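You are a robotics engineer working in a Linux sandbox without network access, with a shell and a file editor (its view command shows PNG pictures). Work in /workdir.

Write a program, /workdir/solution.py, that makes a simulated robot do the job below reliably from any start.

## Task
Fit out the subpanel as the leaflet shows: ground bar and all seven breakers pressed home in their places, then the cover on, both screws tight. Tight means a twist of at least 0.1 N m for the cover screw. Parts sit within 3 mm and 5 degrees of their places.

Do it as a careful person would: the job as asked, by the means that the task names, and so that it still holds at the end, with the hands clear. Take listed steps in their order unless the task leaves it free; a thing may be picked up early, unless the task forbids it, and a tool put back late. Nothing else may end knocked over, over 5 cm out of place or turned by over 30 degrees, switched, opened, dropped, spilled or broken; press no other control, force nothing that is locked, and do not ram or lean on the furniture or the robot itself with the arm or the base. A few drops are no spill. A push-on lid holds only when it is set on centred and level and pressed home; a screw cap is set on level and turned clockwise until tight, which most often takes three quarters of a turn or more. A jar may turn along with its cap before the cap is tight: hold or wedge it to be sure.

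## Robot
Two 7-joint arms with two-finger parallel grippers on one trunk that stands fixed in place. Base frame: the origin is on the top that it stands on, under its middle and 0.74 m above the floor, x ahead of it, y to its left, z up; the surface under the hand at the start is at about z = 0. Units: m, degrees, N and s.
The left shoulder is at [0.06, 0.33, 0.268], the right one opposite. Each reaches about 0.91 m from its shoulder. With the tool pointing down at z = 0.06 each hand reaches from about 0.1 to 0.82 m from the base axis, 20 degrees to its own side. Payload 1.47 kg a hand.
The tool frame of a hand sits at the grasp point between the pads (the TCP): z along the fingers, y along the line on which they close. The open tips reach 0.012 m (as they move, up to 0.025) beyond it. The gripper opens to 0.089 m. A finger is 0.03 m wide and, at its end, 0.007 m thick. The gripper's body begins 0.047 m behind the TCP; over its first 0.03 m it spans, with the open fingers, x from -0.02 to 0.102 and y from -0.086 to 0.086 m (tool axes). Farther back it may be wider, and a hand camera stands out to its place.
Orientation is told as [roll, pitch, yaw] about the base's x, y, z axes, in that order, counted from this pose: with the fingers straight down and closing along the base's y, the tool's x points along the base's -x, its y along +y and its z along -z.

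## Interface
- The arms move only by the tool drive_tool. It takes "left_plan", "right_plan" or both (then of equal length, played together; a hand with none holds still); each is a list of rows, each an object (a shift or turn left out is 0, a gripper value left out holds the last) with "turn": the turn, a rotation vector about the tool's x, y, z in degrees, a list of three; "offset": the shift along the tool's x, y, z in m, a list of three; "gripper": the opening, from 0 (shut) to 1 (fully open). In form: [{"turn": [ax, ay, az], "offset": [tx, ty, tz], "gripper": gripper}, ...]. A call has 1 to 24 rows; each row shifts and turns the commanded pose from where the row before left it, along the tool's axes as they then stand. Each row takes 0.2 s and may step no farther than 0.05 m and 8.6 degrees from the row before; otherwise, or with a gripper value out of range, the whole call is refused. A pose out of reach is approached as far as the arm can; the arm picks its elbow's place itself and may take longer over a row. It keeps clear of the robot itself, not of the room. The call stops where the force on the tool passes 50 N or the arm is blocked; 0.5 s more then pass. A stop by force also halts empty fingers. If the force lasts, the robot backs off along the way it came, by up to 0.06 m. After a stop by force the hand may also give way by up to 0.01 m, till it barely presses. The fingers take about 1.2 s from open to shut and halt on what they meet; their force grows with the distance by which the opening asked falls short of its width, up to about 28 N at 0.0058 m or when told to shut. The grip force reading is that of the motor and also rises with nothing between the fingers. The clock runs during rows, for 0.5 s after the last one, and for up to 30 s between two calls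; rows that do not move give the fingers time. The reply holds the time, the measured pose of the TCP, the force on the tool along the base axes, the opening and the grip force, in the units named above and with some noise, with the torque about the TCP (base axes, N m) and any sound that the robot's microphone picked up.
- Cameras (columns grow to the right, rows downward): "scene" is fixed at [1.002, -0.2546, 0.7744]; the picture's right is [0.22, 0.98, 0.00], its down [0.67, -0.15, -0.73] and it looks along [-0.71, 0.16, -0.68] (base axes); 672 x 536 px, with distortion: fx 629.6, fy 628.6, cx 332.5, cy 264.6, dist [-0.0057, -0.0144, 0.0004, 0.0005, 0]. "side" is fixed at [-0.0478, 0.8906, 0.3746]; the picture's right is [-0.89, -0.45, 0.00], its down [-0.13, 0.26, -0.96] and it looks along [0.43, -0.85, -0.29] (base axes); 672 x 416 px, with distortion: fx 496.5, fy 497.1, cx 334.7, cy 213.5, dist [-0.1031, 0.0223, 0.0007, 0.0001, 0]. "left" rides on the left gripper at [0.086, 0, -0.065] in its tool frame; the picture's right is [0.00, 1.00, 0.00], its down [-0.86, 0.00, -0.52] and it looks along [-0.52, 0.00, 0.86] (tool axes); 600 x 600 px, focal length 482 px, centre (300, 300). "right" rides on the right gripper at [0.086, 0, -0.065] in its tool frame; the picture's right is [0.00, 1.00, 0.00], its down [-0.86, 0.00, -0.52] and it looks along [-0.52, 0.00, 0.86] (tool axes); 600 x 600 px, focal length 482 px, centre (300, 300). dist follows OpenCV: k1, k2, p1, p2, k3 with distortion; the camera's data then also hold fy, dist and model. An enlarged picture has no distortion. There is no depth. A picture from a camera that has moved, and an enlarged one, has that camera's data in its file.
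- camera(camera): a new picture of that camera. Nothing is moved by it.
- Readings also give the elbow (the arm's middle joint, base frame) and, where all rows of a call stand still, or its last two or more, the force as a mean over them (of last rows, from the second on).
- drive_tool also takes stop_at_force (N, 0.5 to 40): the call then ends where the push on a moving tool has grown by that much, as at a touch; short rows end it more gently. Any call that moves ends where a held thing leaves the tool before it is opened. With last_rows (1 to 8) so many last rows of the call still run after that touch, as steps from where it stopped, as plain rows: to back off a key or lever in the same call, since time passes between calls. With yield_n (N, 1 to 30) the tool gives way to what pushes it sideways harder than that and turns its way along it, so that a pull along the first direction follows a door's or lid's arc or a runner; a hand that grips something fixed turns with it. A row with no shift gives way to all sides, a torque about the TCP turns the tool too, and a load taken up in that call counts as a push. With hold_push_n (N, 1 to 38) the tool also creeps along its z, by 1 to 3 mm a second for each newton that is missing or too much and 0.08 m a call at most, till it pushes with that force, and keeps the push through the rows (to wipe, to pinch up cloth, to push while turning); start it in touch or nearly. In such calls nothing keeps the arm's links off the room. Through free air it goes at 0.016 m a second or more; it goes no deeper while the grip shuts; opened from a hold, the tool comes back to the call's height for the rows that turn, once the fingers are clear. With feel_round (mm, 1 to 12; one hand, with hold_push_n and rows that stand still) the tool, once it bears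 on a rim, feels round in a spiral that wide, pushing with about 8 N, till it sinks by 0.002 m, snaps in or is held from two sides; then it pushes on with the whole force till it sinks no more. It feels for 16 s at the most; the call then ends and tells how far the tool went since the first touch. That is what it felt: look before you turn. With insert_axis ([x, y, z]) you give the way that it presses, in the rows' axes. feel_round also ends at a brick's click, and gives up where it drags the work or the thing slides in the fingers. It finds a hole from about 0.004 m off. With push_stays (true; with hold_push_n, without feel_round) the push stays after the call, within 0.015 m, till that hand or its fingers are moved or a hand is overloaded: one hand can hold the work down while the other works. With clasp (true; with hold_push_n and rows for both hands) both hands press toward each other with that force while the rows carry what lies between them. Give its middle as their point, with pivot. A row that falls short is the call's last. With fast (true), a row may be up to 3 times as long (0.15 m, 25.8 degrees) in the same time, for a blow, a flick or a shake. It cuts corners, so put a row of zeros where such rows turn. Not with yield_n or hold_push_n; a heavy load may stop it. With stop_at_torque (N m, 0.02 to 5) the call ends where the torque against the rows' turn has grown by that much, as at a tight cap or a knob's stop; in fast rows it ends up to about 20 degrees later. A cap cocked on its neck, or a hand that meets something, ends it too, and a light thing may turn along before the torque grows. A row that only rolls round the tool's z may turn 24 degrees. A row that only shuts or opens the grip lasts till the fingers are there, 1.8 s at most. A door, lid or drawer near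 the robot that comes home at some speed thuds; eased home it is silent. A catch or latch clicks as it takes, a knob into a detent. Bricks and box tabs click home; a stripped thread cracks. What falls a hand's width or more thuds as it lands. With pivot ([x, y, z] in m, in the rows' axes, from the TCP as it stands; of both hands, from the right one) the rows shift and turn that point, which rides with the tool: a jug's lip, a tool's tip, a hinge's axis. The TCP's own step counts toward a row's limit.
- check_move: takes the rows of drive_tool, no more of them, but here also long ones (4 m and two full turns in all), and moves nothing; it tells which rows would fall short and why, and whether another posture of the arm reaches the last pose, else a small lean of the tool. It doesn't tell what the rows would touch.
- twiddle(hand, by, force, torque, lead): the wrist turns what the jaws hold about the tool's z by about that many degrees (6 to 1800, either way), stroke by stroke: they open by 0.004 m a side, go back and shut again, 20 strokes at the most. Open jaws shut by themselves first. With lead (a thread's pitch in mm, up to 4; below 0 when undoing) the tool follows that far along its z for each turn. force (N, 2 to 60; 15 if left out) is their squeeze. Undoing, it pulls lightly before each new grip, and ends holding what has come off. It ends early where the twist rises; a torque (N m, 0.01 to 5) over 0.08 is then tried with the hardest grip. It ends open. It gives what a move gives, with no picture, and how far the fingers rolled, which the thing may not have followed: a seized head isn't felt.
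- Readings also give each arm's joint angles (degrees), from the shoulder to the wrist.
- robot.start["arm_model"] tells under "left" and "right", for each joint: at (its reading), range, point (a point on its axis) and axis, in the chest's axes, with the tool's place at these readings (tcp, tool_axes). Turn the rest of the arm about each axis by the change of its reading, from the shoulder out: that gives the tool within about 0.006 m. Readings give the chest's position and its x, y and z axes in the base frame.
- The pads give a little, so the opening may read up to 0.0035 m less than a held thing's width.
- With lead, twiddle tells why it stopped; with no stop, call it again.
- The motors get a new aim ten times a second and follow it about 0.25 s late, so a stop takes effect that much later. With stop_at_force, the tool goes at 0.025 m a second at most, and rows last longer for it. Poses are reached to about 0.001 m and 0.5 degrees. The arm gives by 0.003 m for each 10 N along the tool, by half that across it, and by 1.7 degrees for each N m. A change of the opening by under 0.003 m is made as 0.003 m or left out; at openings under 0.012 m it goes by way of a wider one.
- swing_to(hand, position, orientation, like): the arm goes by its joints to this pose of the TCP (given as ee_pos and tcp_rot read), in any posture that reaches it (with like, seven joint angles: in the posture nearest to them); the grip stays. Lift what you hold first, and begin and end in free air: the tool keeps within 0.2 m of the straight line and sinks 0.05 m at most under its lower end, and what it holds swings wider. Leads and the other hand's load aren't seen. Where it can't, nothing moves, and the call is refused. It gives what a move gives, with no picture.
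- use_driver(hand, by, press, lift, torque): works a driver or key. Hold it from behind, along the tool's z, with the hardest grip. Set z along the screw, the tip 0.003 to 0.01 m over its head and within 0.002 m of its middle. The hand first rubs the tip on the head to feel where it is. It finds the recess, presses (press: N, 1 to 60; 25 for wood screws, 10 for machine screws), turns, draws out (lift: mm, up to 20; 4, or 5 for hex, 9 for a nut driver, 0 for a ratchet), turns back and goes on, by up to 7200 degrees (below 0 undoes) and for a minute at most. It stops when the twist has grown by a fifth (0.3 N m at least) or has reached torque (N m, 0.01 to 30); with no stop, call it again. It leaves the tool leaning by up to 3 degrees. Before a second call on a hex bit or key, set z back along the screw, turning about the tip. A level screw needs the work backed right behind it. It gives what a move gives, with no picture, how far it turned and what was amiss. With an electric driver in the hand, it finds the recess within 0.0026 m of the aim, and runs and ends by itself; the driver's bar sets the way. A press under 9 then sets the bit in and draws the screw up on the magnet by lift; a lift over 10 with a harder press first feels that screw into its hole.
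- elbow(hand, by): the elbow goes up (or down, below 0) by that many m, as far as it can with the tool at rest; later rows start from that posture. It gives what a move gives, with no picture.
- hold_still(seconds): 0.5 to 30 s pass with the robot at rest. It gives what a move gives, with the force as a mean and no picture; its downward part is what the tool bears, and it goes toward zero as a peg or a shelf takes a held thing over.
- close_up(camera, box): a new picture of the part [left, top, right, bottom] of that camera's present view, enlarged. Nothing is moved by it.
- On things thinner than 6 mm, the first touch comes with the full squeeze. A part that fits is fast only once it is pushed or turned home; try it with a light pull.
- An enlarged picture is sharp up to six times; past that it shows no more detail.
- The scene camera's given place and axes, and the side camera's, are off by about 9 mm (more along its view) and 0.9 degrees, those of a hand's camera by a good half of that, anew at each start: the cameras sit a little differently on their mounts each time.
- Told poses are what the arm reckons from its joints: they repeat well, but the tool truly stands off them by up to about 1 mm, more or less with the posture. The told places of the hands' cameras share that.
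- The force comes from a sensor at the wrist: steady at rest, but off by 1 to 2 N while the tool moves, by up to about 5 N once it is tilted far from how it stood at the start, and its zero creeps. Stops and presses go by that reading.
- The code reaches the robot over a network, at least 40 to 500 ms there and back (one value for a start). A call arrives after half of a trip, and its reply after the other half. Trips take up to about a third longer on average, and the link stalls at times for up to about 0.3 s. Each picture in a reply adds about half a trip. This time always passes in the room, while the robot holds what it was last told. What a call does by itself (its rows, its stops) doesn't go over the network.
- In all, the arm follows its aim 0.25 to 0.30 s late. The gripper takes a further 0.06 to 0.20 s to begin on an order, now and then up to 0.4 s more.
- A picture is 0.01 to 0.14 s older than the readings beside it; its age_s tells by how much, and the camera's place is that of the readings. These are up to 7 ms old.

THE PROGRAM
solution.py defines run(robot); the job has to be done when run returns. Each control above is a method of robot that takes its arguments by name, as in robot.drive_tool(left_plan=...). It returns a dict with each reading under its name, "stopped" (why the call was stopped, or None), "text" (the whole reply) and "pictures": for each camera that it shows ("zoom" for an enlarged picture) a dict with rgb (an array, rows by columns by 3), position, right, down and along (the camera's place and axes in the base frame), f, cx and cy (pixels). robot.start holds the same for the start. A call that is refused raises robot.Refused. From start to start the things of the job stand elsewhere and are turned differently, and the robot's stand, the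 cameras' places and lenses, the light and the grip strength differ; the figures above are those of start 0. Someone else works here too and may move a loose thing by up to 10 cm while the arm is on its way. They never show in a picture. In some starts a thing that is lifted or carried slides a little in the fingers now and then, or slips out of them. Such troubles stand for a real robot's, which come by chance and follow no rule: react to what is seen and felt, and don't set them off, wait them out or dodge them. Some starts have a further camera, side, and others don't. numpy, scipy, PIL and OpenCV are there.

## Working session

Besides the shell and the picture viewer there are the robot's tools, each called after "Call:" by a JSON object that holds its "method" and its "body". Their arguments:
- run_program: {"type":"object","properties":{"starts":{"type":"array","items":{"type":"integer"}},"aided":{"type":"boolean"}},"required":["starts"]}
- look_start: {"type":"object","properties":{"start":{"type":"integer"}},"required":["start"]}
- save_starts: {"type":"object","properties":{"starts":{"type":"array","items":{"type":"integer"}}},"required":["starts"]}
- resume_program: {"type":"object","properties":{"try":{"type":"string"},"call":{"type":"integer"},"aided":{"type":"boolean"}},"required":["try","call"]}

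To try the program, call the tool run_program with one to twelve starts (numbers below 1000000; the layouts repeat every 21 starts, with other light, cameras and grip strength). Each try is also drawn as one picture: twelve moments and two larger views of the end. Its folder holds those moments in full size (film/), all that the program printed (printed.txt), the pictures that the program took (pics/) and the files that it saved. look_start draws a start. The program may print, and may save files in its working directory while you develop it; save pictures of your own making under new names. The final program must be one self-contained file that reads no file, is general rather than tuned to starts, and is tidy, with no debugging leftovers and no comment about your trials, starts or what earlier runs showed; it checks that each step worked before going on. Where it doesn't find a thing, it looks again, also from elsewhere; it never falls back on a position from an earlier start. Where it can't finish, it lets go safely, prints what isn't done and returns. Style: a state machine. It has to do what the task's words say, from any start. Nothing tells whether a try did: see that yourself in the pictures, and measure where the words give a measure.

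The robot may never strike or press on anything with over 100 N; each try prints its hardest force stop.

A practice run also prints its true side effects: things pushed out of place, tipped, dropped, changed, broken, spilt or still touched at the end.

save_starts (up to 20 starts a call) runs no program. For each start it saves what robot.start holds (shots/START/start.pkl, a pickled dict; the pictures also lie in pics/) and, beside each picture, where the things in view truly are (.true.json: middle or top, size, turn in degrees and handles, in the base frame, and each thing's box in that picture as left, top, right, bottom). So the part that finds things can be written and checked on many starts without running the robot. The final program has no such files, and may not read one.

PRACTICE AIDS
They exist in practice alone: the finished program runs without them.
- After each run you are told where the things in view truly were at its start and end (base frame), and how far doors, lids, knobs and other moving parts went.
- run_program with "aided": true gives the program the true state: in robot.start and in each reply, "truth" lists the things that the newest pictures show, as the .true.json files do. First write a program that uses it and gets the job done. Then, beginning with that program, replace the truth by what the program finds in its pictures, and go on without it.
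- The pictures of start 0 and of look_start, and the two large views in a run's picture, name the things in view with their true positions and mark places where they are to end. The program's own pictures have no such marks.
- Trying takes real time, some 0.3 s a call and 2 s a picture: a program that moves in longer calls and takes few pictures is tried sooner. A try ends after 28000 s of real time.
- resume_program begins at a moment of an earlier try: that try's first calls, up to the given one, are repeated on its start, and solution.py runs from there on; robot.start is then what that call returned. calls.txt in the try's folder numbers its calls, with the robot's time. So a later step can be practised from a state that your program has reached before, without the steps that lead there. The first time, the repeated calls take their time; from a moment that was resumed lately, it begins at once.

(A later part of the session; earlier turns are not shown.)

View /workdir/runs/046_start132/film.png

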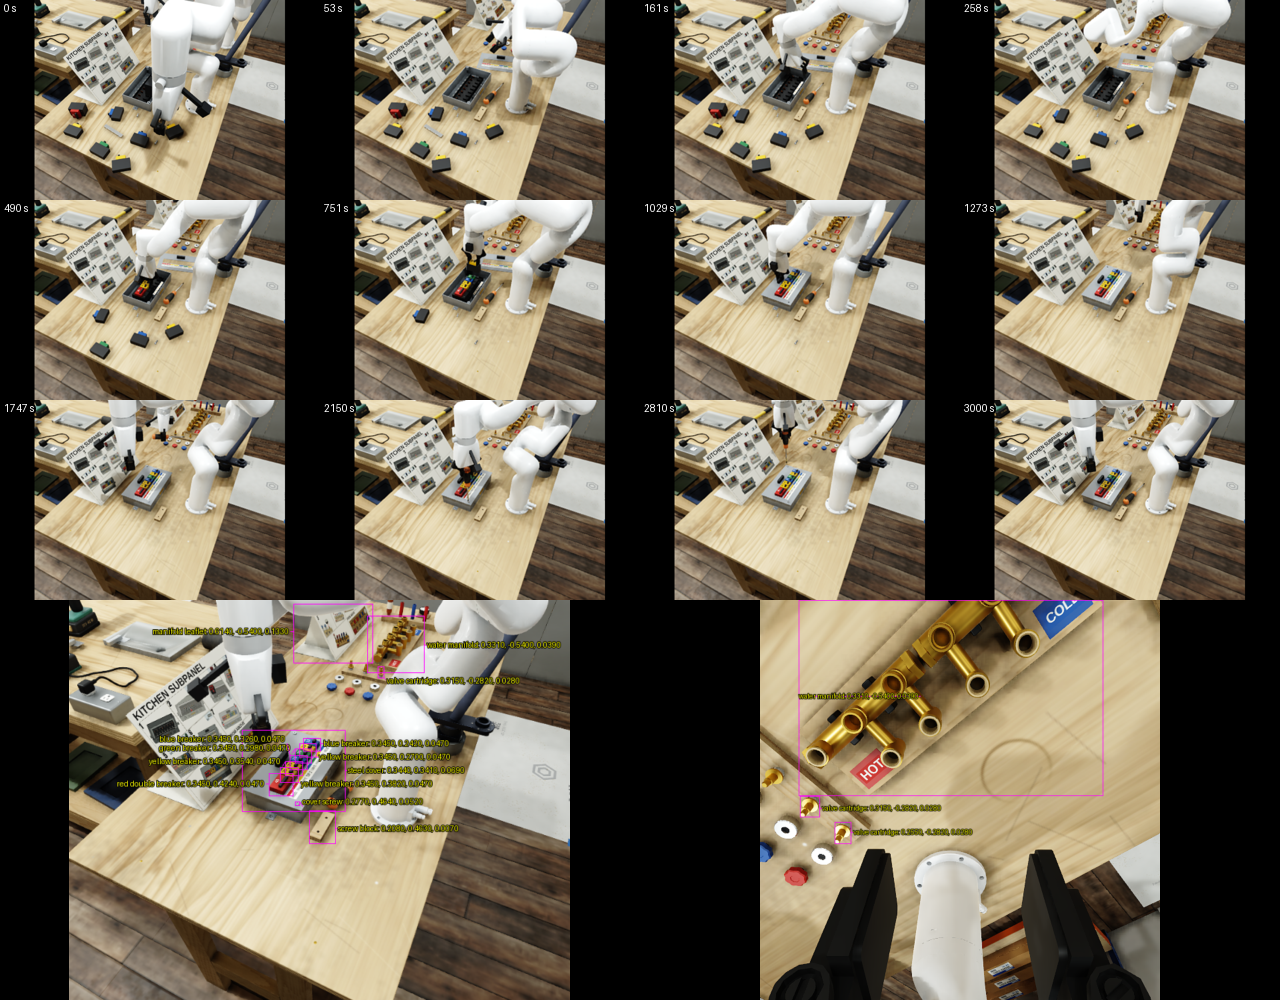

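```bash
cd /workdir; sed -n '/far screw in its hole/,$p' runs/046_start132/log.txt | grep -v "^   line\|^   \[\|^   feel" | cut -c1-200 | head -120
```

```text
>> Done: far screw in its hole.
choose call 871 t 1573 cpu 234
search call 871 t 1573 cpu 236
   fit polish driver pic873 share 0.66 d[0.4 0.5 0.4] a0.3
   polish driver pics[873, 875, 877] ok [0.74, 0.63, 3.0] at [199.9 296.3  11.4] tilt 85
   fit find driver pic873 share 0.61 d[ 0.1 -0.2  0. ] a0.2
examine call 877 t 1588 cpu 244
   fit polish driver pic879 share 0.72 d[ 0.1 -0.4  0.9] a0.3
   polish driver pics[879, 883, 886] ok [0.8, 0.65, 3.0] at [199.8 296.9  11.6] tilt 86
   fit find driver pic879 share 0.69 d[-0.2 -0.1  0. ] a0.1
pick call 887 t 1615 cpu 251
   plan pick up the screwdriver left cost 9.5 w32+14 G [-15.6   1.4 177. ] r[180.   86.4 175. ] q[ -87.  -42.   42.  170. -138.  -49.   -1.]
   REFUSED 890 swing_to {'hand': 'left', 'position': [0.203, 0.37, 0.092], 'orientation': [-4.99, -0.018, 81.699], 'like': [-87.328, -41.704, 42.078, 170.014, -137.545, -49.37, -1.101]} swing_to was r
   fit pick driver pic894 share 0.51 d[ 0.  -0.2  0. ] a2.5
   close_on left driver 33.9/32.0 at [212.1 369.5  32.3] lean 5 G [-15.6   1.4 177. ] r[180.   86.4 175. ] F[ 0.6 -0.6  0.8]
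regrip call 899 t 1676 cpu 295
   fit locate_load driver pic900 share 0.32 d[ 1.   0.  -1.9] a1.2
   fit locate_load driver pic900 share 0.64 d[ 2.1 -2.5  3.1] a1.2
   fit locate_load driver pic900 share 0.50 d[2.2 0.3 2.4] a1.6
   fit locate_load driver pic900 share 0.66 d[3.1 2.3 3.1] a1.2
   fit locate_load driver pic900 share 0.43 d[ 2.2 -2.3 -6.8] a3.8
   fit locate_load driver pic900 share 0.52 d[ 3.1 -2.  -3.9] a3.5
   fit locate_load driver pic900 share 0.38 d[2.  0.5 2.4] a2.4
   fit locate_load driver pic900 share 0.32 d[ 2.4 -1.1  2.3] a1.4
   fit locate_load driver pic900 share 0.55 d[ 1.7 -1.1  4.5] a3.6
   locate_load left by left d[ 2.  -2.8 -2.9] a1.2 trust 0.0
   REFUSED 902 swing_to {'hand': 'left', 'position': [0.378, 0.611, 0.214], 'orientation': [-53.339, -23.828, 151.785], 'like': [-56.139, -24.131, 26.144, 155.186, -81.391, 30.344, -0.177]} swing_to w
   swing off left [-56. -24.  26. 155. -81.  30.  -0.] [-62. -46.  41. -13. -30. -62.  51.]
   fit locate_load driver pic914 share 0.66 d[-0.1 -0.1 -0.3] a0.1
   fit locate_load driver pic914 share 0.64 d[-0.1 -0.1 -0.2] a0.1
   fit locate_load driver pic914 share 0.64 d[ 3.5  3.  -1.8] a0.1
   fit locate_load driver pic914 share 0.65 d[-0.7  2.6  3.8] a0.1
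   fit locate_load driver pic914 share 0.64 d[-0.  -3.1 -3.8] a1.7
   fit locate_load driver pic914 share 0.61 d[-4.2 -3.5  1.9] a1.7
   fit locate_load driver pic914 share 0.60 d[ 7.5  6.4 -3.9] a1.5
   fit locate_load driver pic914 share 0.61 d[-9.2 -9.1  2.8] a9.9
   fit locate_load driver pic914 share 0.63 d[ 9.3  7.6 -5.1] a9.8
   locate_load left by left d[ 0.3 -0.1  0. ] a0.1 trust 0.0
   close_on right driver 32.8/32.0 at [224.  151.  327.9] lean 64 G [  8.6  -0.  139.5] r[ 180.   -86.4 -180. ] F[ 1.3 -2.7  2. ]
regrip call 920 t 1722 cpu 297
   fit locate_load driver pic926 share 0.29 d[-0.6  0.9 -2.6] a1.3
   locate_load UNSEEN
set_down call 926 t 1732 cpu 298
>> Setback: there is no room to set the screwdriver down.
recover call 940 t 1749 cpu 299
regrip call 940 t 1749 cpu 299
   fit locate_load driver pic944 share 0.51 d[-1.1  1.4  1. ] a1.1
   locate_load UNSEEN
set_down call 944 t 1757 cpu 300
>> Setback: there is no room to set the screwdriver down.
recover call 957 t 1772 cpu 301
regrip call 957 t 1772 cpu 301
   fit locate_load driver pic961 share 0.42 d[-1.2  1.4  0.3] a0.5
   locate_load UNSEEN
set_down call 961 t 1778 cpu 302
>> Setback: there is no room to set the screwdriver down.
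recover call 976 t 1796 cpu 303
regrip call 976 t 1796 cpu 303
   fit locate_load driver pic981 share 0.50 d[-0.8  1.1 -0.3] a0.8
   locate_load UNSEEN
set_down call 981 t 1804 cpu 304
>> Setback: there is no room to set the screwdriver down.
recover call 996 t 1821 cpu 306
regrip call 996 t 1821 cpu 306
   fit locate_load driver pic1000 share 0.40 d[-1.2  0.5  0. ] a1.7
   locate_load UNSEEN
set_down call 1000 t 1829 cpu 306
>> Setback: there is no room to set the screwdriver down.
recover call 1014 t 1846 cpu 308
regrip call 1014 t 1846 cpu 308
   fit locate_load driver pic1019 share 0.44 d[-1.4  0.6 -0.5] a0.5
   locate_load UNSEEN
set_down call 1019 t 1854 cpu 308
>> Setback: there is no room to set the screwdriver down.
recover call 1033 t 1871 cpu 310
regrip call 1033 t 1871 cpu 310
set_down call 1033 t 1871 cpu 310
>> Setback: there is no room to set the screwdriver down.
recover call 1046 t 1885 cpu 311
regrip call 1046 t 1885 cpu 311
set_down call 1046 t 1885 cpu 311
choose call 1063 t 1907 cpu 312
examine call 1063 t 1907 cpu 354
   fit polish driver pic1069 share 0.59 d[0.4 0.8 0.9] a0.9
   polish driver pics[1069, 1072, 1075] ok [0.87, 0.56, 3.0] at [559.7   3.7  10.9] tilt 86
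   fit find driver pic1069 share 0.56 d[-0.1  0.  -0. ] a0.0
pick call 1076 t 1959 cpu 360
   plan pick up the screwdriver left cost 3.5 w32+14 G [-15.6   0.  177. ] r[180.  -86.4   0. ] q[27. 39.  0. 84.  0. 57. 59.]
   fit pick driver pic1080 share 0.80 d[-0.1 -0.3 -0. ] a0.0
   close_on left driver 33.6/32.0 at [622.4  43.7  32.6] lean 0 G [-15.6   0.  177. ] r[180.  -86.4   0. ] F[0.5 0.  1.1]
regrip call 1084 t 2010 cpu 403
   fit locate_load driver pic1085 share 0.55 d[1.  0.7 2. ] a1.3
   fit locate_load driver pic1085 share 0.69 d[1.5 0.5 2.3] a2.0
   fit locate_load driver pic1085 share 0.54 d[-0.5 -0.4  8.2] a4.6
   fit locate_load driver pic1085 share 0.69 d[-2.7 -2.1  2.3] a2.0
   fit locate_load driver pic1085 share 0.55 d[0.6 0.3 0.5] a2.6
   fit locate_load driver pic1085 share 0.69 d[ 1.7  0.7 -2.8] a1.9
   fit locate_load driver pic1085 share 0.21 d[-2.  -2.7 10.6] a6.8
   fit locate_load driver pic1085 share 0.69 d[ 0.4 -0.2 15.1] a11.3
   fit locate_load driver pic1085 share 0.60 d[-1.2 -0.8 -9.5] a5.6
   locate_load left by left d[ 1.6  0.3 -2.3] a2.0 trust 0.0
   REFUSED 1086 swing_to {'hand': 'left', 'position': [0.224, -0.009, 0.271], 'orientation': [67.309, 64.619, 80.576], 'like': [-7.944, 25.097, 46.743, 112.512, 41.365, 105.344, -110.209]} swing_to wa
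   fit locate_load driver pic1096 share 0.68 d[-0.   0.1  0.3] a0.2
   fit locate_load driver pic1096 share 0.67 d[-0.   0.1  0.3] a0.2
   fit locate_load driver pic1096 share 0.67 d[ 2.9  8.1 -1.9] a3.1
   fit locate_load driver pic1096 share 0.65 d[ 1.   2.6 -2.4] a2.8
   fit locate_load driver pic1096 share 0.67 d[0.9 2.6 4.5] a0.2
   fit locate_load driver pic1096 share 0.66 d[-1.3 -3.8  3.1] a0.3
   fit locate_load driver pic1096 share 0.55 d[ 4.5 13.9 -6.1] a8.9
   fit locate_load driver pic1096 share 0.67 d[ 3.1  9.8 -7. ] a9.5
   fit locate_load driver pic1096 share 0.59 d[-3.1 -9.3  4.1] a5.3
   locate_load left by left d[0.3 0.  0.1] a0.2 trust 0.0
   close_on right driver 33.3/32.0 at [330.7 212.8 408.1] lean 51 G [ 15.6  -0.  140. ] r[ 180.   -86.4 -180. ] F[-2.  -1.4 -0.6]
regrip call 1102 t 2057 cpu 405
   fit locate_load driver pic1108 share 0.67 d[-1.1 -0.1  1.8] a1.4
   locate_load right by left d[ 0.3 -1.2 -1.7] a1.4 trust 0.0
   close_on left driver 33.6/32.0 at [339.  113.5 206.8] lean 64 G [  0.    0.  185.7] r[180.   0. 180.] F[ 2.1 -0.2  0.9]
regrip call 1114 t 2077 cpu 406
   fit locate_load driver pic1115 share 0.72 d[-0.9  0.2 -1.4] a0.4
   fit locate_load driver pic1115 share 0.68 d[-0.7  0.6 -1.6] a0.6
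```

```bash
cd /workdir; cat dev/mv.py dev/tv.py | cut -c1-260; sed -n '/blue breaker in slot 8/,/cover on the box/p' runs/046_start138/log.txt | grep -v "^   line\|^   feel" | cut -c1-200 | head -70
```

```text
"""mv.py run:call[:k] ... pictures with the k-th (default best) fit"""
from tv import *
ims=[]; labs=[]
for a in sys.argv[1:]:
    run,c,*k=a.split(':'); run=glob.glob(f'/workdir/runs/{run}*' if '_' not in run else f'/workdir/runs/{run}')[0].split('/')[-1]
    get,S,F=traced(run); s,fs=get(int(c)); fs=[f for f in fs if f[1] in SHAPES and f[1]!='panel']
    sel=[] if k==['raw'] or not fs else [fs[int(k[0]) if k else -1]]
    im=overlay(s,[(SHAPES[f[1]],f[3]) for f in sel],900/s.size[0],0.6); ims.append(im); labs.append(a)
n=len(ims); cols=min(n,3) if n<=6 else 4; sheet(ims,cols=cols,size={1:900,2:750,3:560,4:420}[cols],items=labs)
"""tv.py run call [call..] : traced pictures with their fits"""
from lib import *
def traced(run):
    d=f'/workdir/runs/{run}'; S,F,tr=pickle.load(open(d+'/trace.pkl','rb')); out={}
    files=sorted(glob.glob(d+'/pics/*.png'),key=lambda f:int(os.path.basename(f).split('_')[0]))[-len(S):]
    def get(c):
        p=next(s for s in S if s['call']==c); h=FakeHand(p['hand']); h.mount=p['mount']
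        f=files[[s['call'] for s in S].index(c)]; R=(p['tool']@CAMERA_MOUNT)[:3,:3]
        s=Shot(dict(p,rgb=cv2.imread(f)[:,:,::-1].copy(),right=R[:,0],down=R[:,1],along=R[:,2]),h,p['tool'][:3,3],p['opening']); s.robot.axes,s.robot.centre,s.robot.half=p['robot']; s.opening=p['opening']
        return s,[f for f in F if f[0]==c]
    return get,S,F
if __name__=='__main__':
    get,S,F=traced(sys.argv[1]); ims=[]; cs=[int(a) for a in sys.argv[2:] if a.isdigit()]; full='full' in sys.argv
    for c in cs:
        s,fs=get(c); fs={f[1]:f for f in fs[::-1]}.values()
        sc=1200/s.size[0]; im=overlay(s,[] if 'raw' in sys.argv else [(SHAPES.get(k,SHAPES['panel']),T2) for _,k,T,T2,w in fs],sc,0.7)
        main=[f for f in fs if f[1]!='panel+' and f[1]!='panel']
        if main and not full:
            u=s.project(apply(main[0][3],corners_of(SHAPES[main[0][1]].bounds)))*sc; m=(u.min(0)+u.max(0))/2; r=int(min(max(np.ptp(u,axis=0).max()*.62,150),600)); m=np.clip(m,r,1200-r).astype(int); im=im[m[1]-r:m[1]+r,m[0]-r:m[0]+r]
        ims.append(im)
    n=len(cs); cols=min(n,3) if n<=6 else 4; sheet(ims,cols=cols,size={1:900,2:750,3:600,4:450}[cols],items=cs)
>> Done: blue breaker in slot 8.
choose call 400 t 856 cpu 102
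inspect call 400 t 856 cpu 103
   fit confirm cover pic403 share 0.89 d[-0.1 -0.   0. ] a0.1
   fit confirm cover pic403 share 0.69 d[-0.1 -0.   0. ] a0.1
pick call 403 t 861 cpu 103
   plan pick up the cover right cost 2.0 w14+14 G [45.   0.  32.6] r[180.   0.  90.] q[-50. -51.  40. 174.  38.  55. -44.]
   fit pick cover pic406 share 0.65 d[-0.1  0.4  0. ] a0.1
   close_on right cover 14.1/13.5 at [ 265.7 -399.5   32.8] lean 0 G [45.   0.  32.6] r[180.   0.  90.] F[-0.6  0.7 -0.1]
regrip call 411 t 877 cpu 103
   fit locate_load cover pic412 share 0.19 d[-0.3 -0.1 -0.2] a0.1
   fit locate_load cover pic412 share 0.21 d[-0.7 -0.2  1.1] a1.1
   fit locate_load cover pic412 share 0.26 d[ 0.  -0.1  2.2] a2.1
   fit locate_load cover pic412 share 0.20 d[-1.2  0.   2.7] a6.8
   fit locate_load cover pic412 share 0.27 d[ 3.  -0.1  3. ] a3.2
   fit locate_load cover pic412 share 0.25 d[ 0.  -0.1 -0.8] a4.1
   fit locate_load cover pic412 share 0.16 d[ 1.7 -0.2  2. ] a0.9
   fit locate_load cover pic412 share 0.35 d[ 0.3 -0.4  1.7] a0.8
   fit locate_load cover pic412 share 0.29 d[-1.5 -0.5  0.6] a6.3
   locate_load UNSEEN
set_down call 412 t 877 cpu 103
>> Setback: there is no room to set the cover down.
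recover call 429 t 912 cpu 105
regrip call 429 t 912 cpu 105
   fit locate_load cover pic430 share 0.20 d[-0.2 -0.5  0.1] a0.7
   fit locate_load cover pic430 share 0.25 d[ 0.9 -0.4  2.4] a1.6
   fit locate_load cover pic430 share 0.24 d[-0.4 -0.3  1.3] a4.4
   fit locate_load cover pic430 share 0.25 d[-1.9 -0.3  0.2] a0.9
   fit locate_load cover pic430 share 0.26 d[ 3.7 -0.5  2.1] a2.4
   fit locate_load cover pic430 share 0.32 d[ 1.7 -0.4 -0.1] a3.7
   fit locate_load cover pic430 share 0.16 d[ 4.5 -0.3  1.2] a1.3
   fit locate_load cover pic430 share 0.53 d[ 2.  -0.1 -1. ] a5.9
   fit locate_load cover pic430 share 0.24 d[ 1.5 -0.1  1.6] a1.4
   locate_load UNSEEN
set_down call 430 t 912 cpu 105
>> Setback: there is no room to set the cover down.
recover call 451 t 960 cpu 108
regrip call 451 t 960 cpu 108
   fit locate_load cover pic452 share 0.24 d[-0.4 -0.1  0.4] a1.4
   fit locate_load cover pic452 share 0.28 d[ 0.7 -0.4  1.2] a2.6
   fit locate_load cover pic452 share 0.25 d[ 0.4 -0.3  0.3] a1.4
   fit locate_load cover pic452 share 0.29 d[ 1.5 -0.1  1.8] a2.7
   fit locate_load cover pic452 share 0.23 d[2.6 0.4 1.1] a1.9
   fit locate_load cover pic452 share 0.32 d[ 2.  -0.4  0. ] a4.2
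   fit locate_load cover pic452 share 0.20 d[ 2.3 -0.3  0.9] a3.2
   fit locate_load cover pic452 share 0.49 d[2.9 0.4 0.3] a4.3
   fit locate_load cover pic452 share 0.25 d[ 0.3 -0.4 -0.4] a3.6
   locate_load UNSEEN
set_down call 452 t 960 cpu 108
>> Setback: there is no room to set the cover down.
recover call 468 t 993 cpu 110
regrip call 468 t 993 cpu 110
   fit locate_load cover pic469 share 0.24 d[ 0.1 -0.8  0.7] a1.0
   fit locate_load cover pic469 share 0.24 d[ 1.  -0.6 -2.6] a2.6
   fit locate_load cover pic469 share 0.23 d[-1.3 -0.5 -0.3] a1.1
   fit locate_load cover pic469 share 0.26 d[-1.1 -0.8 -1.1] a1.3
   fit locate_load cover pic469 share 0.26 d[-0.2 -0.8 -2. ] a2.4
   fit locate_load cover pic469 share 0.20 d[ 0.4 -1.2 -0.3] a4.0
   fit locate_load cover pic469 share 0.26 d[ 0.6 -0.1  2.7] a3.2
   fit locate_load cover pic469 share 0.19 d[-0.7 -0.2 -2.3] a0.7
   fit locate_load cover pic469 share 0.21 d[-1.3 -0.9  1.6] a1.1
   locate_load UNSEEN
set_down call 469 t 993 cpu 110
   [483] swing_to right {} ['stopped (right hand): the held thing left the tool; the commanded pose is now the measured one'] F [-1.4, -0.7, -2.5] z 0.1344 o 0.0051
>> Setback: the right arm was stopped on its way: stopped (right hand): the held thing left the tool; the commanded pose is now the measured one.
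recover call 483 t 1023 cpu 112
choose call 483 t 1023 cpu 112
search call 483 t 1023 cpu 112
   fit polish cover pic486 share 0.90 d[ 0.2 -0.   0.1] a0.9
   polish cover pics[486, 488, 490] ok [1.2, 0.78, 3.0] at [ 382.7 -350.3   11.1] tilt 1
```

```bash
cd /workdir/dev; cat src/40_shot.py src/41_thing.py
```

```text
# ------------------------------------------------------------------------------------------------
# Pictures, and the fitting of known shapes to their edges
# ------------------------------------------------------------------------------------------------

def blurred(image, sigma):
    return cv2.GaussianBlur(image, (0, 0), sigma)


class Shot:
    """One picture of a hand camera, with the pose of the hand that took it."""

    def __init__(self, picture, hand, tcp, opening, arms=()):
        told = Rotation.from_matrix(np.array([picture["right"], picture["down"], picture["along"]]).T)
        self.hand = hand
        self.tool = pose(told.as_matrix() @ CAMERA_MOUNT[:3, :3].T, tcp)
        self.rgb = np.asarray(picture["rgb"])
        self.focal = float(picture["f"])
        self.centre = np.array([picture["cx"], picture["cy"]], float)
        self.size = np.array(self.rgb.shape[1::-1])
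        margin = np.array([[-1.5 * MM], [1.5 * MM]])
        self.robot = Solids([(self.tool, finger_boxes(opening)[:6] + margin), *arms])

    def soft(self):
        return blurred(np.sqrt(self.rgb.astype(np.float32) + 4), 0.8)

    def level(self):
        return np.log(blurred(self.rgb.astype(np.float32), 1.0) + 10)

    @property
    def bright(self):
        return self.level[..., 1].copy()

    def cool(self):
        """Blue over red: high on grey things and low on wood, in light and in shade alike."""
        return self.level[..., 2] - self.level[..., 0]

    def inky(self):
        """High on dark plastic. Shade makes wood darker but also warmer, which cancels here."""
        return 2 * self.cool - self.bright

    @property
    def camera(self):
        return self.tool @ self.hand.mount

    def project(self, points):
        camera = self.camera
        local = (np.asarray(points) - camera[:3, 3]) @ camera[:3, :3]
        return local[..., :2] / np.maximum(local[..., 2:], 1e-3) * self.focal + self.centre

    def rays(self, pixels):
        flat = (np.asarray(pixels, float) - self.centre) / self.focal
        return np.concatenate([flat, np.ones_like(flat[..., :1])], -1) @ self.camera[:3, :3].T

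    def on_level(self, pixels, height):
        """Where the rays through these pixels meet the level plane at this height."""
        eye, rays = self.camera[:3, 3], self.rays(pixels)
        return eye + rays * ((height - eye[2]) / np.minimum(rays[..., 2:], -0.02))

    def at(self, image, points):
        """The values of one of this picture's images at points in space."""
        return sample(image, self.project(points)[None])[0]

    def inside(self, pixels, border=0.0):
        return ((pixels > border) & (pixels < self.size - border)).all(-1)

    def sees(self, points, blockers=None, border=4.0):
        eye = self.camera[:3, 3]
        seen = self.inside(self.project(points), border) & ~self.robot.hide(points, eye)
        return seen if blockers is None else seen & ~blockers.hide(points, eye)


def sample(image, pixels):
    """Bilinear samples of an image at an array of pixel positions (rows by columns by 2)."""
    grid = (pixels - 0.5).astype(np.float32)
    return cv2.remap(image, grid[..., 0], grid[..., 1], cv2.INTER_LINEAR, borderMode=cv2.BORDER_REPLICATE)


class Edges:
    """The picture edges found near the visible marks of a shape at pose T.

    For each mark: `point` in the base frame, `miss` in pixels, and `slope`, by which the miss
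    shrinks when the point moves.
    """

    def __init__(self, shot, shape, T, radius, blockers):
        marks = shape.marks_from(apply(inverse(T), shot.camera[:3, 3]))
        points = apply(T, marks[:, :3])
        seen = shot.sees(points, blockers, radius + 2)
        points, marks = points[seen], marks[seen]
        self.visible = len(points)
        self.point, self.slope, self.miss = np.zeros((0, 3)), np.zeros((0, 3)), np.zeros(0)
        if not self.visible:
            return
        pixel = shot.project(points)
        moves = np.stack([(shot.project(points + 1e-5 * axis) - pixel) / 1e-5 for axis in np.eye(3)], -1)
        along = np.einsum("nij,nj->ni", moves, marks[:, 3:6] @ T[:3, :3].T)
        along /= np.maximum(np.linalg.norm(along, axis=1, keepdims=True), 1e-9)
        across = along[:, ::-1] * (-1, 1)
        slope = np.einsum("ni,nij->nj", across, moves)
        sign = np.sign(np.einsum("ni,ni->n", slope, marks[:, 6:9] @ T[:3, :3].T))

        steps = np.arange(-radius - 1.0, radius + 1.01, 0.5)
        line = pixel[:, None] + steps[None, :, None] * across[:, None]
        profile = sum(sample(shot.soft, line + side * along[:, None]) for side in (-2, -1, 0, 1, 2)) / 5
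        change = profile[:, 2:] - profile[:, :-2]
        strength = np.linalg.norm(change, axis=2) * (sign[:, None] * change.sum(2) >= 0)
        left, middle, right = strength[:, :-2], strength[:, 1:-1], strength[:, 2:]
        steps = steps[2:-2]
        peaks = np.where((middle >= left) & (middle > right) & (middle > 0.22), np.sqrt(middle), 0)
        best = (peaks * np.exp(-0.4 * (steps / radius) ** 2)).argmax(1)
        rows = np.arange(len(best))
        found = peaks[rows, best] > 0
        a, b, c = left[rows, best], middle[rows, best], right[rows, best]
        miss = steps[best] + 0.25 * (a - c) / np.minimum(a - 2 * b + c, -1e-6)
        self.point, self.slope, self.miss = points[found], slope[found], miss[found]

    def rows(self, frame):
        """How each miss shrinks under a small step (shift, turn) of the shape in this frame."""
        slope = self.slope @ frame[:3, :3]
        return np.hstack([slope, np.cross(apply(inverse(frame), self.point), slope)])


def robust_step(rows, miss, so_far, sigma, scale):
    """The step that best explains the misses, given a prior of `sigma` on the whole step."""
    step, weight = np.zeros(len(sigma)), np.ones(len(miss))
    for width in (3.0, 2.0, 1.4, 1.0, 1.0):
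        weight = 1 / (1 + ((miss - rows @ step) / (width * scale)) ** 2) ** 2
        weight /= max(scale, 1.0) ** 2
        normal = rows.T @ (rows * weight[:, None]) + np.diag(1 / sigma ** 2)
        step = np.linalg.solve(normal, rows.T @ (weight * miss) - so_far / sigma ** 2)
    return step


def spread(x, y, z, roll, pitch, yaw):
    """A prior on a step, from mm and degrees."""
    return np.r_[np.array([x, y, z]) * MM, np.radians([roll, pitch, yaw])]


LYING = spread(20, 20, 0.05, 0.02, 0.02, 20)


NEAR, WIDE = (6, 4, 2.5, 2), (13, 9, 6, 4, 2.5, 2)


def fit(shape, T, shots, sigma=LYING, frame=None, radii=WIDE[1:], others=()):
    """Refine a pose by the edges. Gives the pose and the share of visible marks that lie on an edge.

    The edges are sought within each of `radii` in turn: in pixels, or in quarter mm where that is more.
    """
    frame = shift(*apply(T, shape.middle)) if frame is None else frame
    unit = max([1.0] + [shot.focal * 0.25 * MM / distance(shot.camera, frame) for shot in shots])
    so_far, share = np.zeros(6), 0.0
    for radius in radii:
        blockers = Solids([(T, shape.boxes), *others])
        edges = [Edges(shot, shape, T, radius * unit, blockers) for shot in shots]
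        miss = np.concatenate([e.miss for e in edges]) / unit
        if len(miss) < 8:
            return T, 0.0
        rows = np.vstack([e.rows(frame) for e in edges]) / unit
        step = robust_step(rows, miss, so_far, sigma, max(radius / 3, 0.7))
        so_far += step
        T = frame @ nudge(step) @ inverse(frame) @ T
        share = np.sum(np.abs(miss - rows @ step) < 1.2) / sum(e.visible for e in edges)
    return T, float(share)


def best_fit(shape, poses, shots, others):
    """The fit, from one of these resting poses, that edges and colours bear out best."""
    radii = (16, 13, *WIDE) if shape.radius > 0.1 else WIDE[1:]
    fits = [fit(shape, T, shots, radii=radii, others=others) for T in poses]
    return max(fits, key=lambda found: found[1] + 0.3 * sum(shape.evidence(shot, found[0], others) for shot in shots))


def panel_as_seen(T, shot, others):
    """The panel's pose and share in the picture of a camera whose place may still be off."""
    best = T, 0.0
    for depth in (0, -13, 13):
        for x, y in itertools.product((0, -5, 5, -10, 10), repeat=2):
            start = shift(*((x, y, 0) + depth * shot.camera[:3, 2]) * MM) @ T
            found = fit(SHAPES["panel"], start, [shot], spread(8, 8, 8, 1, 1, 2), radii=(8, 5, 3, 2), others=others)
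            best = max(best, found, key=lambda result: result[1])
        if best[1] > 0.85:
            break
    return best


def calibrate(hand, panel, shots, others=()):
    """Find how the hand's camera truly sits, and where the panel stands, from several views of it."""
    shape = SHAPES["panel"]
    sigma = np.r_[spread(20, 20, 0.3, 0.05, 0.05, 10), spread(6, 6, 6, 1, 1, 1),
                  np.tile(spread(0.1, 0.1, 0.1, 0.01, 0.01, 0.01), len(shots))]
    so_far, share = np.zeros(len(sigma)), 0.0
    # Each view is first fitted freely, so that its edges are matched whatever the mount's error.
    seen = [inverse(shot.camera) @ panel_as_seen(panel, shot, others)[0] for shot in shots]
    for _ in range(3):
        blocks, misses, visible = [], [], 0
        for k, shot in enumerate(shots):
            T = shot.camera @ seen[k]
            edges = Edges(shot, shape, T, 2, Solids([(T, shape.boxes), *others]))
            own = 12 + 6 * k
            expected = shot.camera @ inverse(nudge(so_far[own:own + 6])) @ inverse(shot.camera) @ panel
            moved = apply(expected @ inverse(T), edges.point) - edges.point
            block = np.zeros((len(edges.miss), len(sigma)))
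            block[:, :6] = edges.rows(panel)
            block[:, 6:12] = block[:, own:own + 6] = -edges.rows(shot.camera)
            blocks.append(block)
            misses.append(edges.miss - np.einsum("ni,ni->n", edges.slope, moved))
            visible += edges.visible
        rows, miss = np.vstack(blocks), np.concatenate(misses)
        step = robust_step(rows, miss, so_far, sigma, max(np.median(np.abs(miss)), 0.7))
        so_far += step
        panel, hand.mount = panel @ nudge(step[:6]), hand.mount @ nudge(step[6:12])
        share = np.sum(np.abs(miss - rows @ step) < 1.2) / max(visible, 1)
    return panel, float(share)


BREAKERS = ("red", "yellow", "blue", "green")
NAMES = {"bar": "ground bar", "driver": "screwdriver", **{colour: f"{colour} breaker" for colour in BREAKERS}}


class Thing:
    """Something on the bench or in a hand, at pose T."""

    def __init__(self, kind, T):
        self.kind, self.shape, self.T = kind, SHAPES[kind], T
        self.trust = 0.0        # how much the pictures so far speak for its way round

    @property
    def name(self):
        return NAMES.get(self.kind, self.kind)

    @property
    def middle(self):
        return apply(self.T, self.shape.middle)

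    @property
    def solid(self):
        return self.T, self.shape.boxes

    def settle(self, shots, others):
        """Weigh what these pictures say of its way round."""
        if self.shape.twin is None:
            return
        twin, evidence = self.T @ self.shape.twin, self.shape.evidence
        trust = self.trust + sum(evidence(shot, self.T, others) - evidence(shot, twin, others) for shot in shots)
        self.T, self.trust = twin if trust < 0 else self.T, min(abs(trust), 1.0)
```

```bash
cd /workdir/dev; python mv.py 046_start138:412:0 046_start138:430:0 046_start138:452:0 046_start132:926:0 046_start132:944:0 046_start132:900:0
```

```text
(no output)
```

View /workdir/v/a.png

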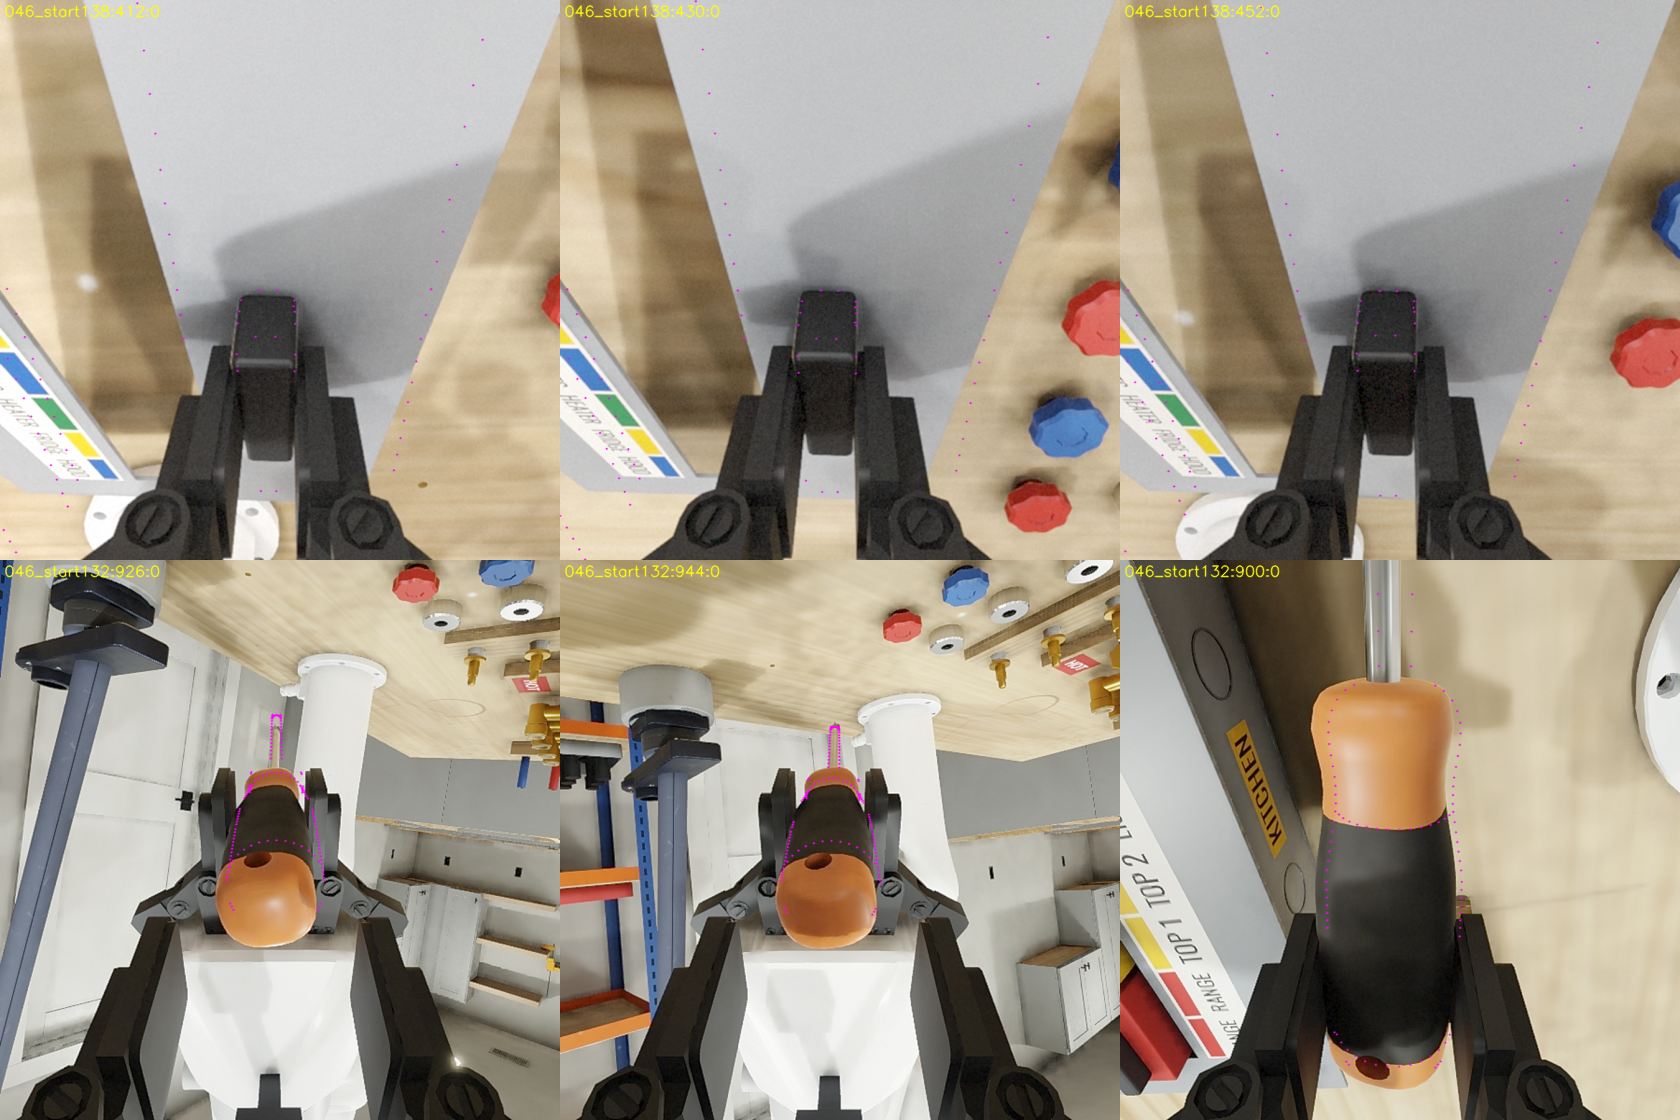

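```bash
cd /workdir/dev; grep -n "def clutter_near" -A32 src/*.py | cut -d- -f3- | cut -c1-170; grep -n "def driver\|def screwdriver\|class Turned\|class Round" -A42 src/20_shapes.py | cut -c1-170 | head -130
```

```text
src/42_search.py:191:def clutter_near(place, shot, known):
    """Boxes round whatever the picture shows near this place that is neither bench nor a known thing."""
    view = TopView(place[:2] + [[-0.11], [0.11]], 1 * MM, 2 * MM)
    laid, seen = view.lay(shot, np.dstack([shot.inky, shot.level[..., 0] - shot.bright, shot.bright]), Solids(known))
    seen = cv2.erode(np.uint8(seen), np.ones((5, 5)))
    if not seen.any():
        return []
    inky, redness, bright = np.moveaxis(laid - np.median(laid[seen > 0], axis=0), -1, 0)
    foreign = seen * np.uint8((inky > 0.6) | ((redness > 0.35) & (bright > -0.8)))
    _, labels, stats, _ = cv2.connectedComponentsWithStats(foreign)
    foreign *= stats[labels, 4] > 18
    thick = cv2.morphologyEx(foreign, cv2.MORPH_OPEN, np.ones((7, 7)))
    boxes = []
    for mask, height in ((foreign - thick, 0.013), (thick, 0.033)):
        for row, cells in enumerate(np.maximum(mask[0::2], mask[1::2])):
            for first, last in np.flatnonzero(np.diff(np.r_[0, cells, 0])).reshape(-1, 2):
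                corners = view.points(np.array([first, last]) - 0.5, 2 * row + np.array([-0.5, 1.5]))
                boxes.append(np.c_[corners[:, :2], (0, height)])
    return boxes
90:class RoundShape(Shape):
91-    """A thing that is round about its z axis, with its tip at the origin. Its marks are its outline as seen."""
92-
93-    lying = (0.0, 90.0)     # the height of its middle (mm) and its tilt when it lies on the bench
94-
95-    def resting(self, up, x=0.0, y=0.0, yaw=0.0):
96-        """Lying with its thick end towards `yaw`."""
97-        return shift(x, y, self.lying[0] * MM) @ turn("z", yaw) @ turn("y", self.lying[1]) @ shift(*-self.middle)
98-
99-    def plain(self, T):
100-        return shift(*T[:3, 3]) @ turn("z", heading(T[:3, 2])) @ turn("y", tilt_of(T))
101-
102-
103-class DriverShape(RoundShape):
104-    """A shaft, and a handle that is dark between two orange ends."""
105-
106-    lying = (12.2, 86.4)
107-    PROFILE = np.array([(0, 0.8), (4, 2.7), (15, 3), (103.4, 3), (103.5, 7), (105.5, 10.5), (109.5, 12.7), (113.5, 13.1),
108-                        (122.5, 12.2), (128.3, 12.4), (145, 15.5), (160, 16.1), (190, 16.3), (195, 16.4), (200.5, 14.2),
109-                        (204.5, 9.5), (206.3, 3)])      # z and radius (mm)
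110-    BORDERS = ((15, 1), (128.3, -1), (190, 1))      # where it gets brighter or darker
111-
112-    def __init__(self):
113-        super().__init__([box_mm(-half, half, -half, half, low, high)
114-                          for half, low, high in ((2, 3, 105), (8.5, 105, 143), (10.8, 143, 201))])
115-
116-    def marks_from(self, eye):
117-        eye, marks = eye / MM, []
118-        spin = turn("z", heading(eye))[:3, :3]
119-        for a, b in itertools.pairwise(self.PROFILE):
120-            length = np.linalg.norm(b - a)
121-            (rise, widening), count = (b - a) / length, int(length / (6 if length > 50 else 2.5)) + 1
122-            z, radius = (a + np.outer(np.arange(count) + 0.5, b - a) / count).T
123-            cosine = (radius + widening / rise * (eye[2] - z)) / np.hypot(*eye[:2])
124-            z, radius, cosine = np.array([z, radius, cosine])[:, np.abs(cosine) < 1]
125-            for side in (-1, 1):
126-                outward = np.c_[cosine, side * np.sqrt(1 - cosine ** 2), 0 * z] @ spin.T
127-                points = radius[:, None] * outward + np.outer(z, (0, 0, 1))
128-                along = np.cross(rise * outward - (0, 0, widening), eye - points)
129-                marks.append(np.c_[points * MM, along / np.linalg.norm(along, axis=1, keepdims=True), 0 * points])
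130-        for z, brighter in self.BORDERS:
131-            radius = np.interp(z, *self.PROFILE.T)
132-            ring = circle_marks(0, 0, z, radius, 36)
```

```bash
cd /workdir/dev; sed -n 1,89p src/20_shapes.py; sed -n 132,175p src/20_shapes.py; grep -c "UNSEEN" ../runs/04[1-6]_*/log.txt | grep -v ":0"
```

```text
# ------------------------------------------------------------------------------------------------
# The shapes of the parts and of the hand. Each part's frame is that of the panel once it is fitted:
# x towards the slot numbers, y towards slot 1, z up from the part's underside.
# ------------------------------------------------------------------------------------------------

def line_marks(a, b, spacing, bright=(0, 0, 0)):
    """Rows of [point, direction, way to the brighter side] along a straight edge."""
    a, b = np.asarray(a, float), np.asarray(b, float)
    length = np.linalg.norm(b - a)
    count = max(2, int(length / spacing))
    points = a + ((np.arange(count) + 1) / (count + 1))[:, None] * (b - a)
    return np.hstack([points, np.tile(np.r_[(b - a) / length, bright], (count, 1))])


def rectangle_marks(x0, x1, y0, y1, z, spacing, inside=0):
    """A level rectangle (mm) whose inside is brighter (1), darker (-1) or either (0)."""
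    corner = np.array([(x0, y0, z), (x1, y0, z), (x1, y1, z), (x0, y1, z)]) * MM
    inward = np.array([(0, 1, 0), (-1, 0, 0), (0, -1, 0), (1, 0, 0)])
    return np.vstack([line_marks(corner[i], corner[(i + 1) % 4], spacing * MM, inside * inward[i])
                      for i in range(4)])


def circle_marks(x, y, z, radius, count, inside=0):
    angle = np.arange(count) * 2 * np.pi / count
    outward = np.c_[np.cos(angle), np.sin(angle), 0 * angle]
    return np.hstack([(np.array([x, y, z]) + radius * outward) * MM,
                      np.cross((0, 0, 1), outward), -inside * outward])


def box_marks(box, spacing):
    corner = corners_of(box)
    return np.vstack([line_marks(corner[i], corner[j], spacing * MM)
                      for i, j in itertools.combinations(range(8), 2) if i ^ j in (1, 2, 4)])


UPWARD = {"+z": np.eye(4), "-z": turn("x", 180), "+y": turn("x", 90), "-y": turn("x", -90),
          "+x": turn("y", -90), "-x": turn("y", 90)}


class Shape:
    """The boxes that a thing fills, and the edges by which it is located."""

    twin = None         # a turn that leaves the outline as it is, but not the way round
    ups = ("+z",)       # the axes that may be upward when it rests
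    steepest = 180      # the greatest tilt at which it may come to lie

    def __init__(self, boxes, marks=(np.zeros((0, 9)),)):
        self.boxes = np.array(boxes)
        self.marks = np.vstack(marks)
        self.bounds = np.array([self.boxes[:, 0].min(0), self.boxes[:, 1].max(0)])
        self.middle = self.bounds.mean(0)
        self.radius = np.linalg.norm(self.bounds[1] - self.middle)

    def marks_from(self, eye):
        """The marks to use when the shape is seen from `eye`, given in its own frame."""
        return self.marks

    def evidence(self, shot, T, others):
        """How much the picture's colours speak for this pose rather than for one with the same outline."""
        return 0.0

    def lookalikes(self, T):
        """The poses that may be taken for this one from afar."""
        return [T]

    def plain(self, T):
        """The usual one of the poses that are the same as this one."""
        return T

    def joined(self, other, T):
        """This shape with another one fitted to it at pose T."""
        corners = apply(T, corners_of(other.boxes))
        marks = other.marks_from(np.array((0.0, 0.1, 1.0)))
        marks = np.hstack([apply(T, marks[:, :3]), marks[:, 3:6] @ T[:3, :3].T, marks[:, 6:] @ T[:3, :3].T])
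        return Shape(np.vstack([self.boxes, np.stack([corners.min(1), corners.max(1)], 1)]), [self.marks, marks])

    def resting(self, up, x=0.0, y=0.0, yaw=0.0):
        """The pose with the named axis ("+z", "-y", ...) upward and the middle above (x, y)."""
        tipped = UPWARD[up] @ shift(*-self.middle)
        return shift(x, y, -apply(tipped, corners_of(self.bounds))[:, 2].min()) @ turn("z", yaw) @ tipped

    def settled(self, T):
        """The resting pose nearest to this one."""
        def nearest(up):
            spin = T[:3, :3] @ self.resting(up)[:3, :3].T
            return self.resting(up, *apply(T, self.middle)[:2], heading((spin[0, 0] + spin[1, 1], spin[1, 0] - spin[0, 1])))
        return min(map(nearest, self.ups), key=lambda rest: angle_between(rest, T))


            ring = circle_marks(0, 0, z, radius, 36)
            ring[:, 8] = brighter
            marks.append(ring[ring[:, :2] @ spin[:2, 0] > 0.35 * radius * MM])
        return np.vstack(marks)


class ScrewShape(RoundShape):
    """A shank and a head. It lies on the edge of its head and on its tip."""

    lying = (4.25, 81.3)
    SIDES = ((2.75, 1.2, 20), (5.5, 20, 23))                        # radius, from z, to z (mm)
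    RIMS = ((2.0, 0, -1), (2.7, 20, 1), (5.5, 20, -1), (5.5, 23, 1))    # radius, z, the way that it faces

    def __init__(self):
        super().__init__([box_mm(-2.0, 2.0, -2.0, 2.0, 0.5, 20), box_mm(-4.2, 4.2, -4.2, 4.2, 20.3, 23.3)])

    def marks_from(self, eye):
        side = np.cross((0, 0, 1), eye)
        side /= np.linalg.norm(side)
        marks = [line_marks((radius * way + (0, 0, low)) * MM, (radius * way + (0, 0, high)) * MM, 0.8 * MM)
                 for radius, low, high in self.SIDES for way in (side, -side)]
        for radius, z, facing in self.RIMS:
            ring = circle_marks(0, 0, z, radius, 32)
            marks.append(ring[(ring[:, :2] @ eye[:2] < 0) == (facing * (eye[2] - z * MM) > 0)])
        if eye[2] > np.linalg.norm(eye[:2]) / 2:
            marks.append(circle_marks(0, 0, 24, 4.7, 32))
        return np.vstack(marks)

    def settled(self, T):
        """It may also stand on its tip or on its head."""
        (x, y, _), yaw = apply(T, self.middle), heading(T[:3, 2])
        standing = [shift(x, y, z) @ turn("z", yaw) @ turn("y", tilt) for z, tilt in ((0, 0), (0.024, 180))]
        return min([self.resting("+z", x, y, yaw), *standing], key=lambda rest: abs(tilt_of(rest) - tilt_of(T)))


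class BarShape(Shape):
    """Its faces mirror the bench when seen at a slant, so only the one that faces the eye is used."""

    twin = shift(z=0.016) @ turn("y", 180)
    ups = ("+z", "-z", "+x", "-x")

    def __init__(self):
        box = box_mm(-6, 6, -55, 55, 0, 16)
        edges = [box_marks(box, spacing) for spacing in (4, 1.3)]
../runs/041_start63/log.txt:1
../runs/041_start65/log.txt:1
../runs/042_start84/log.txt:2
../runs/042_start88/log.txt:5
../runs/044_start114/log.txt:2
../runs/044_start121/log.txt:1
../runs/046_start128/log.txt:1
../runs/046_start132/log.txt:10
../runs/046_start138/log.txt:4
```

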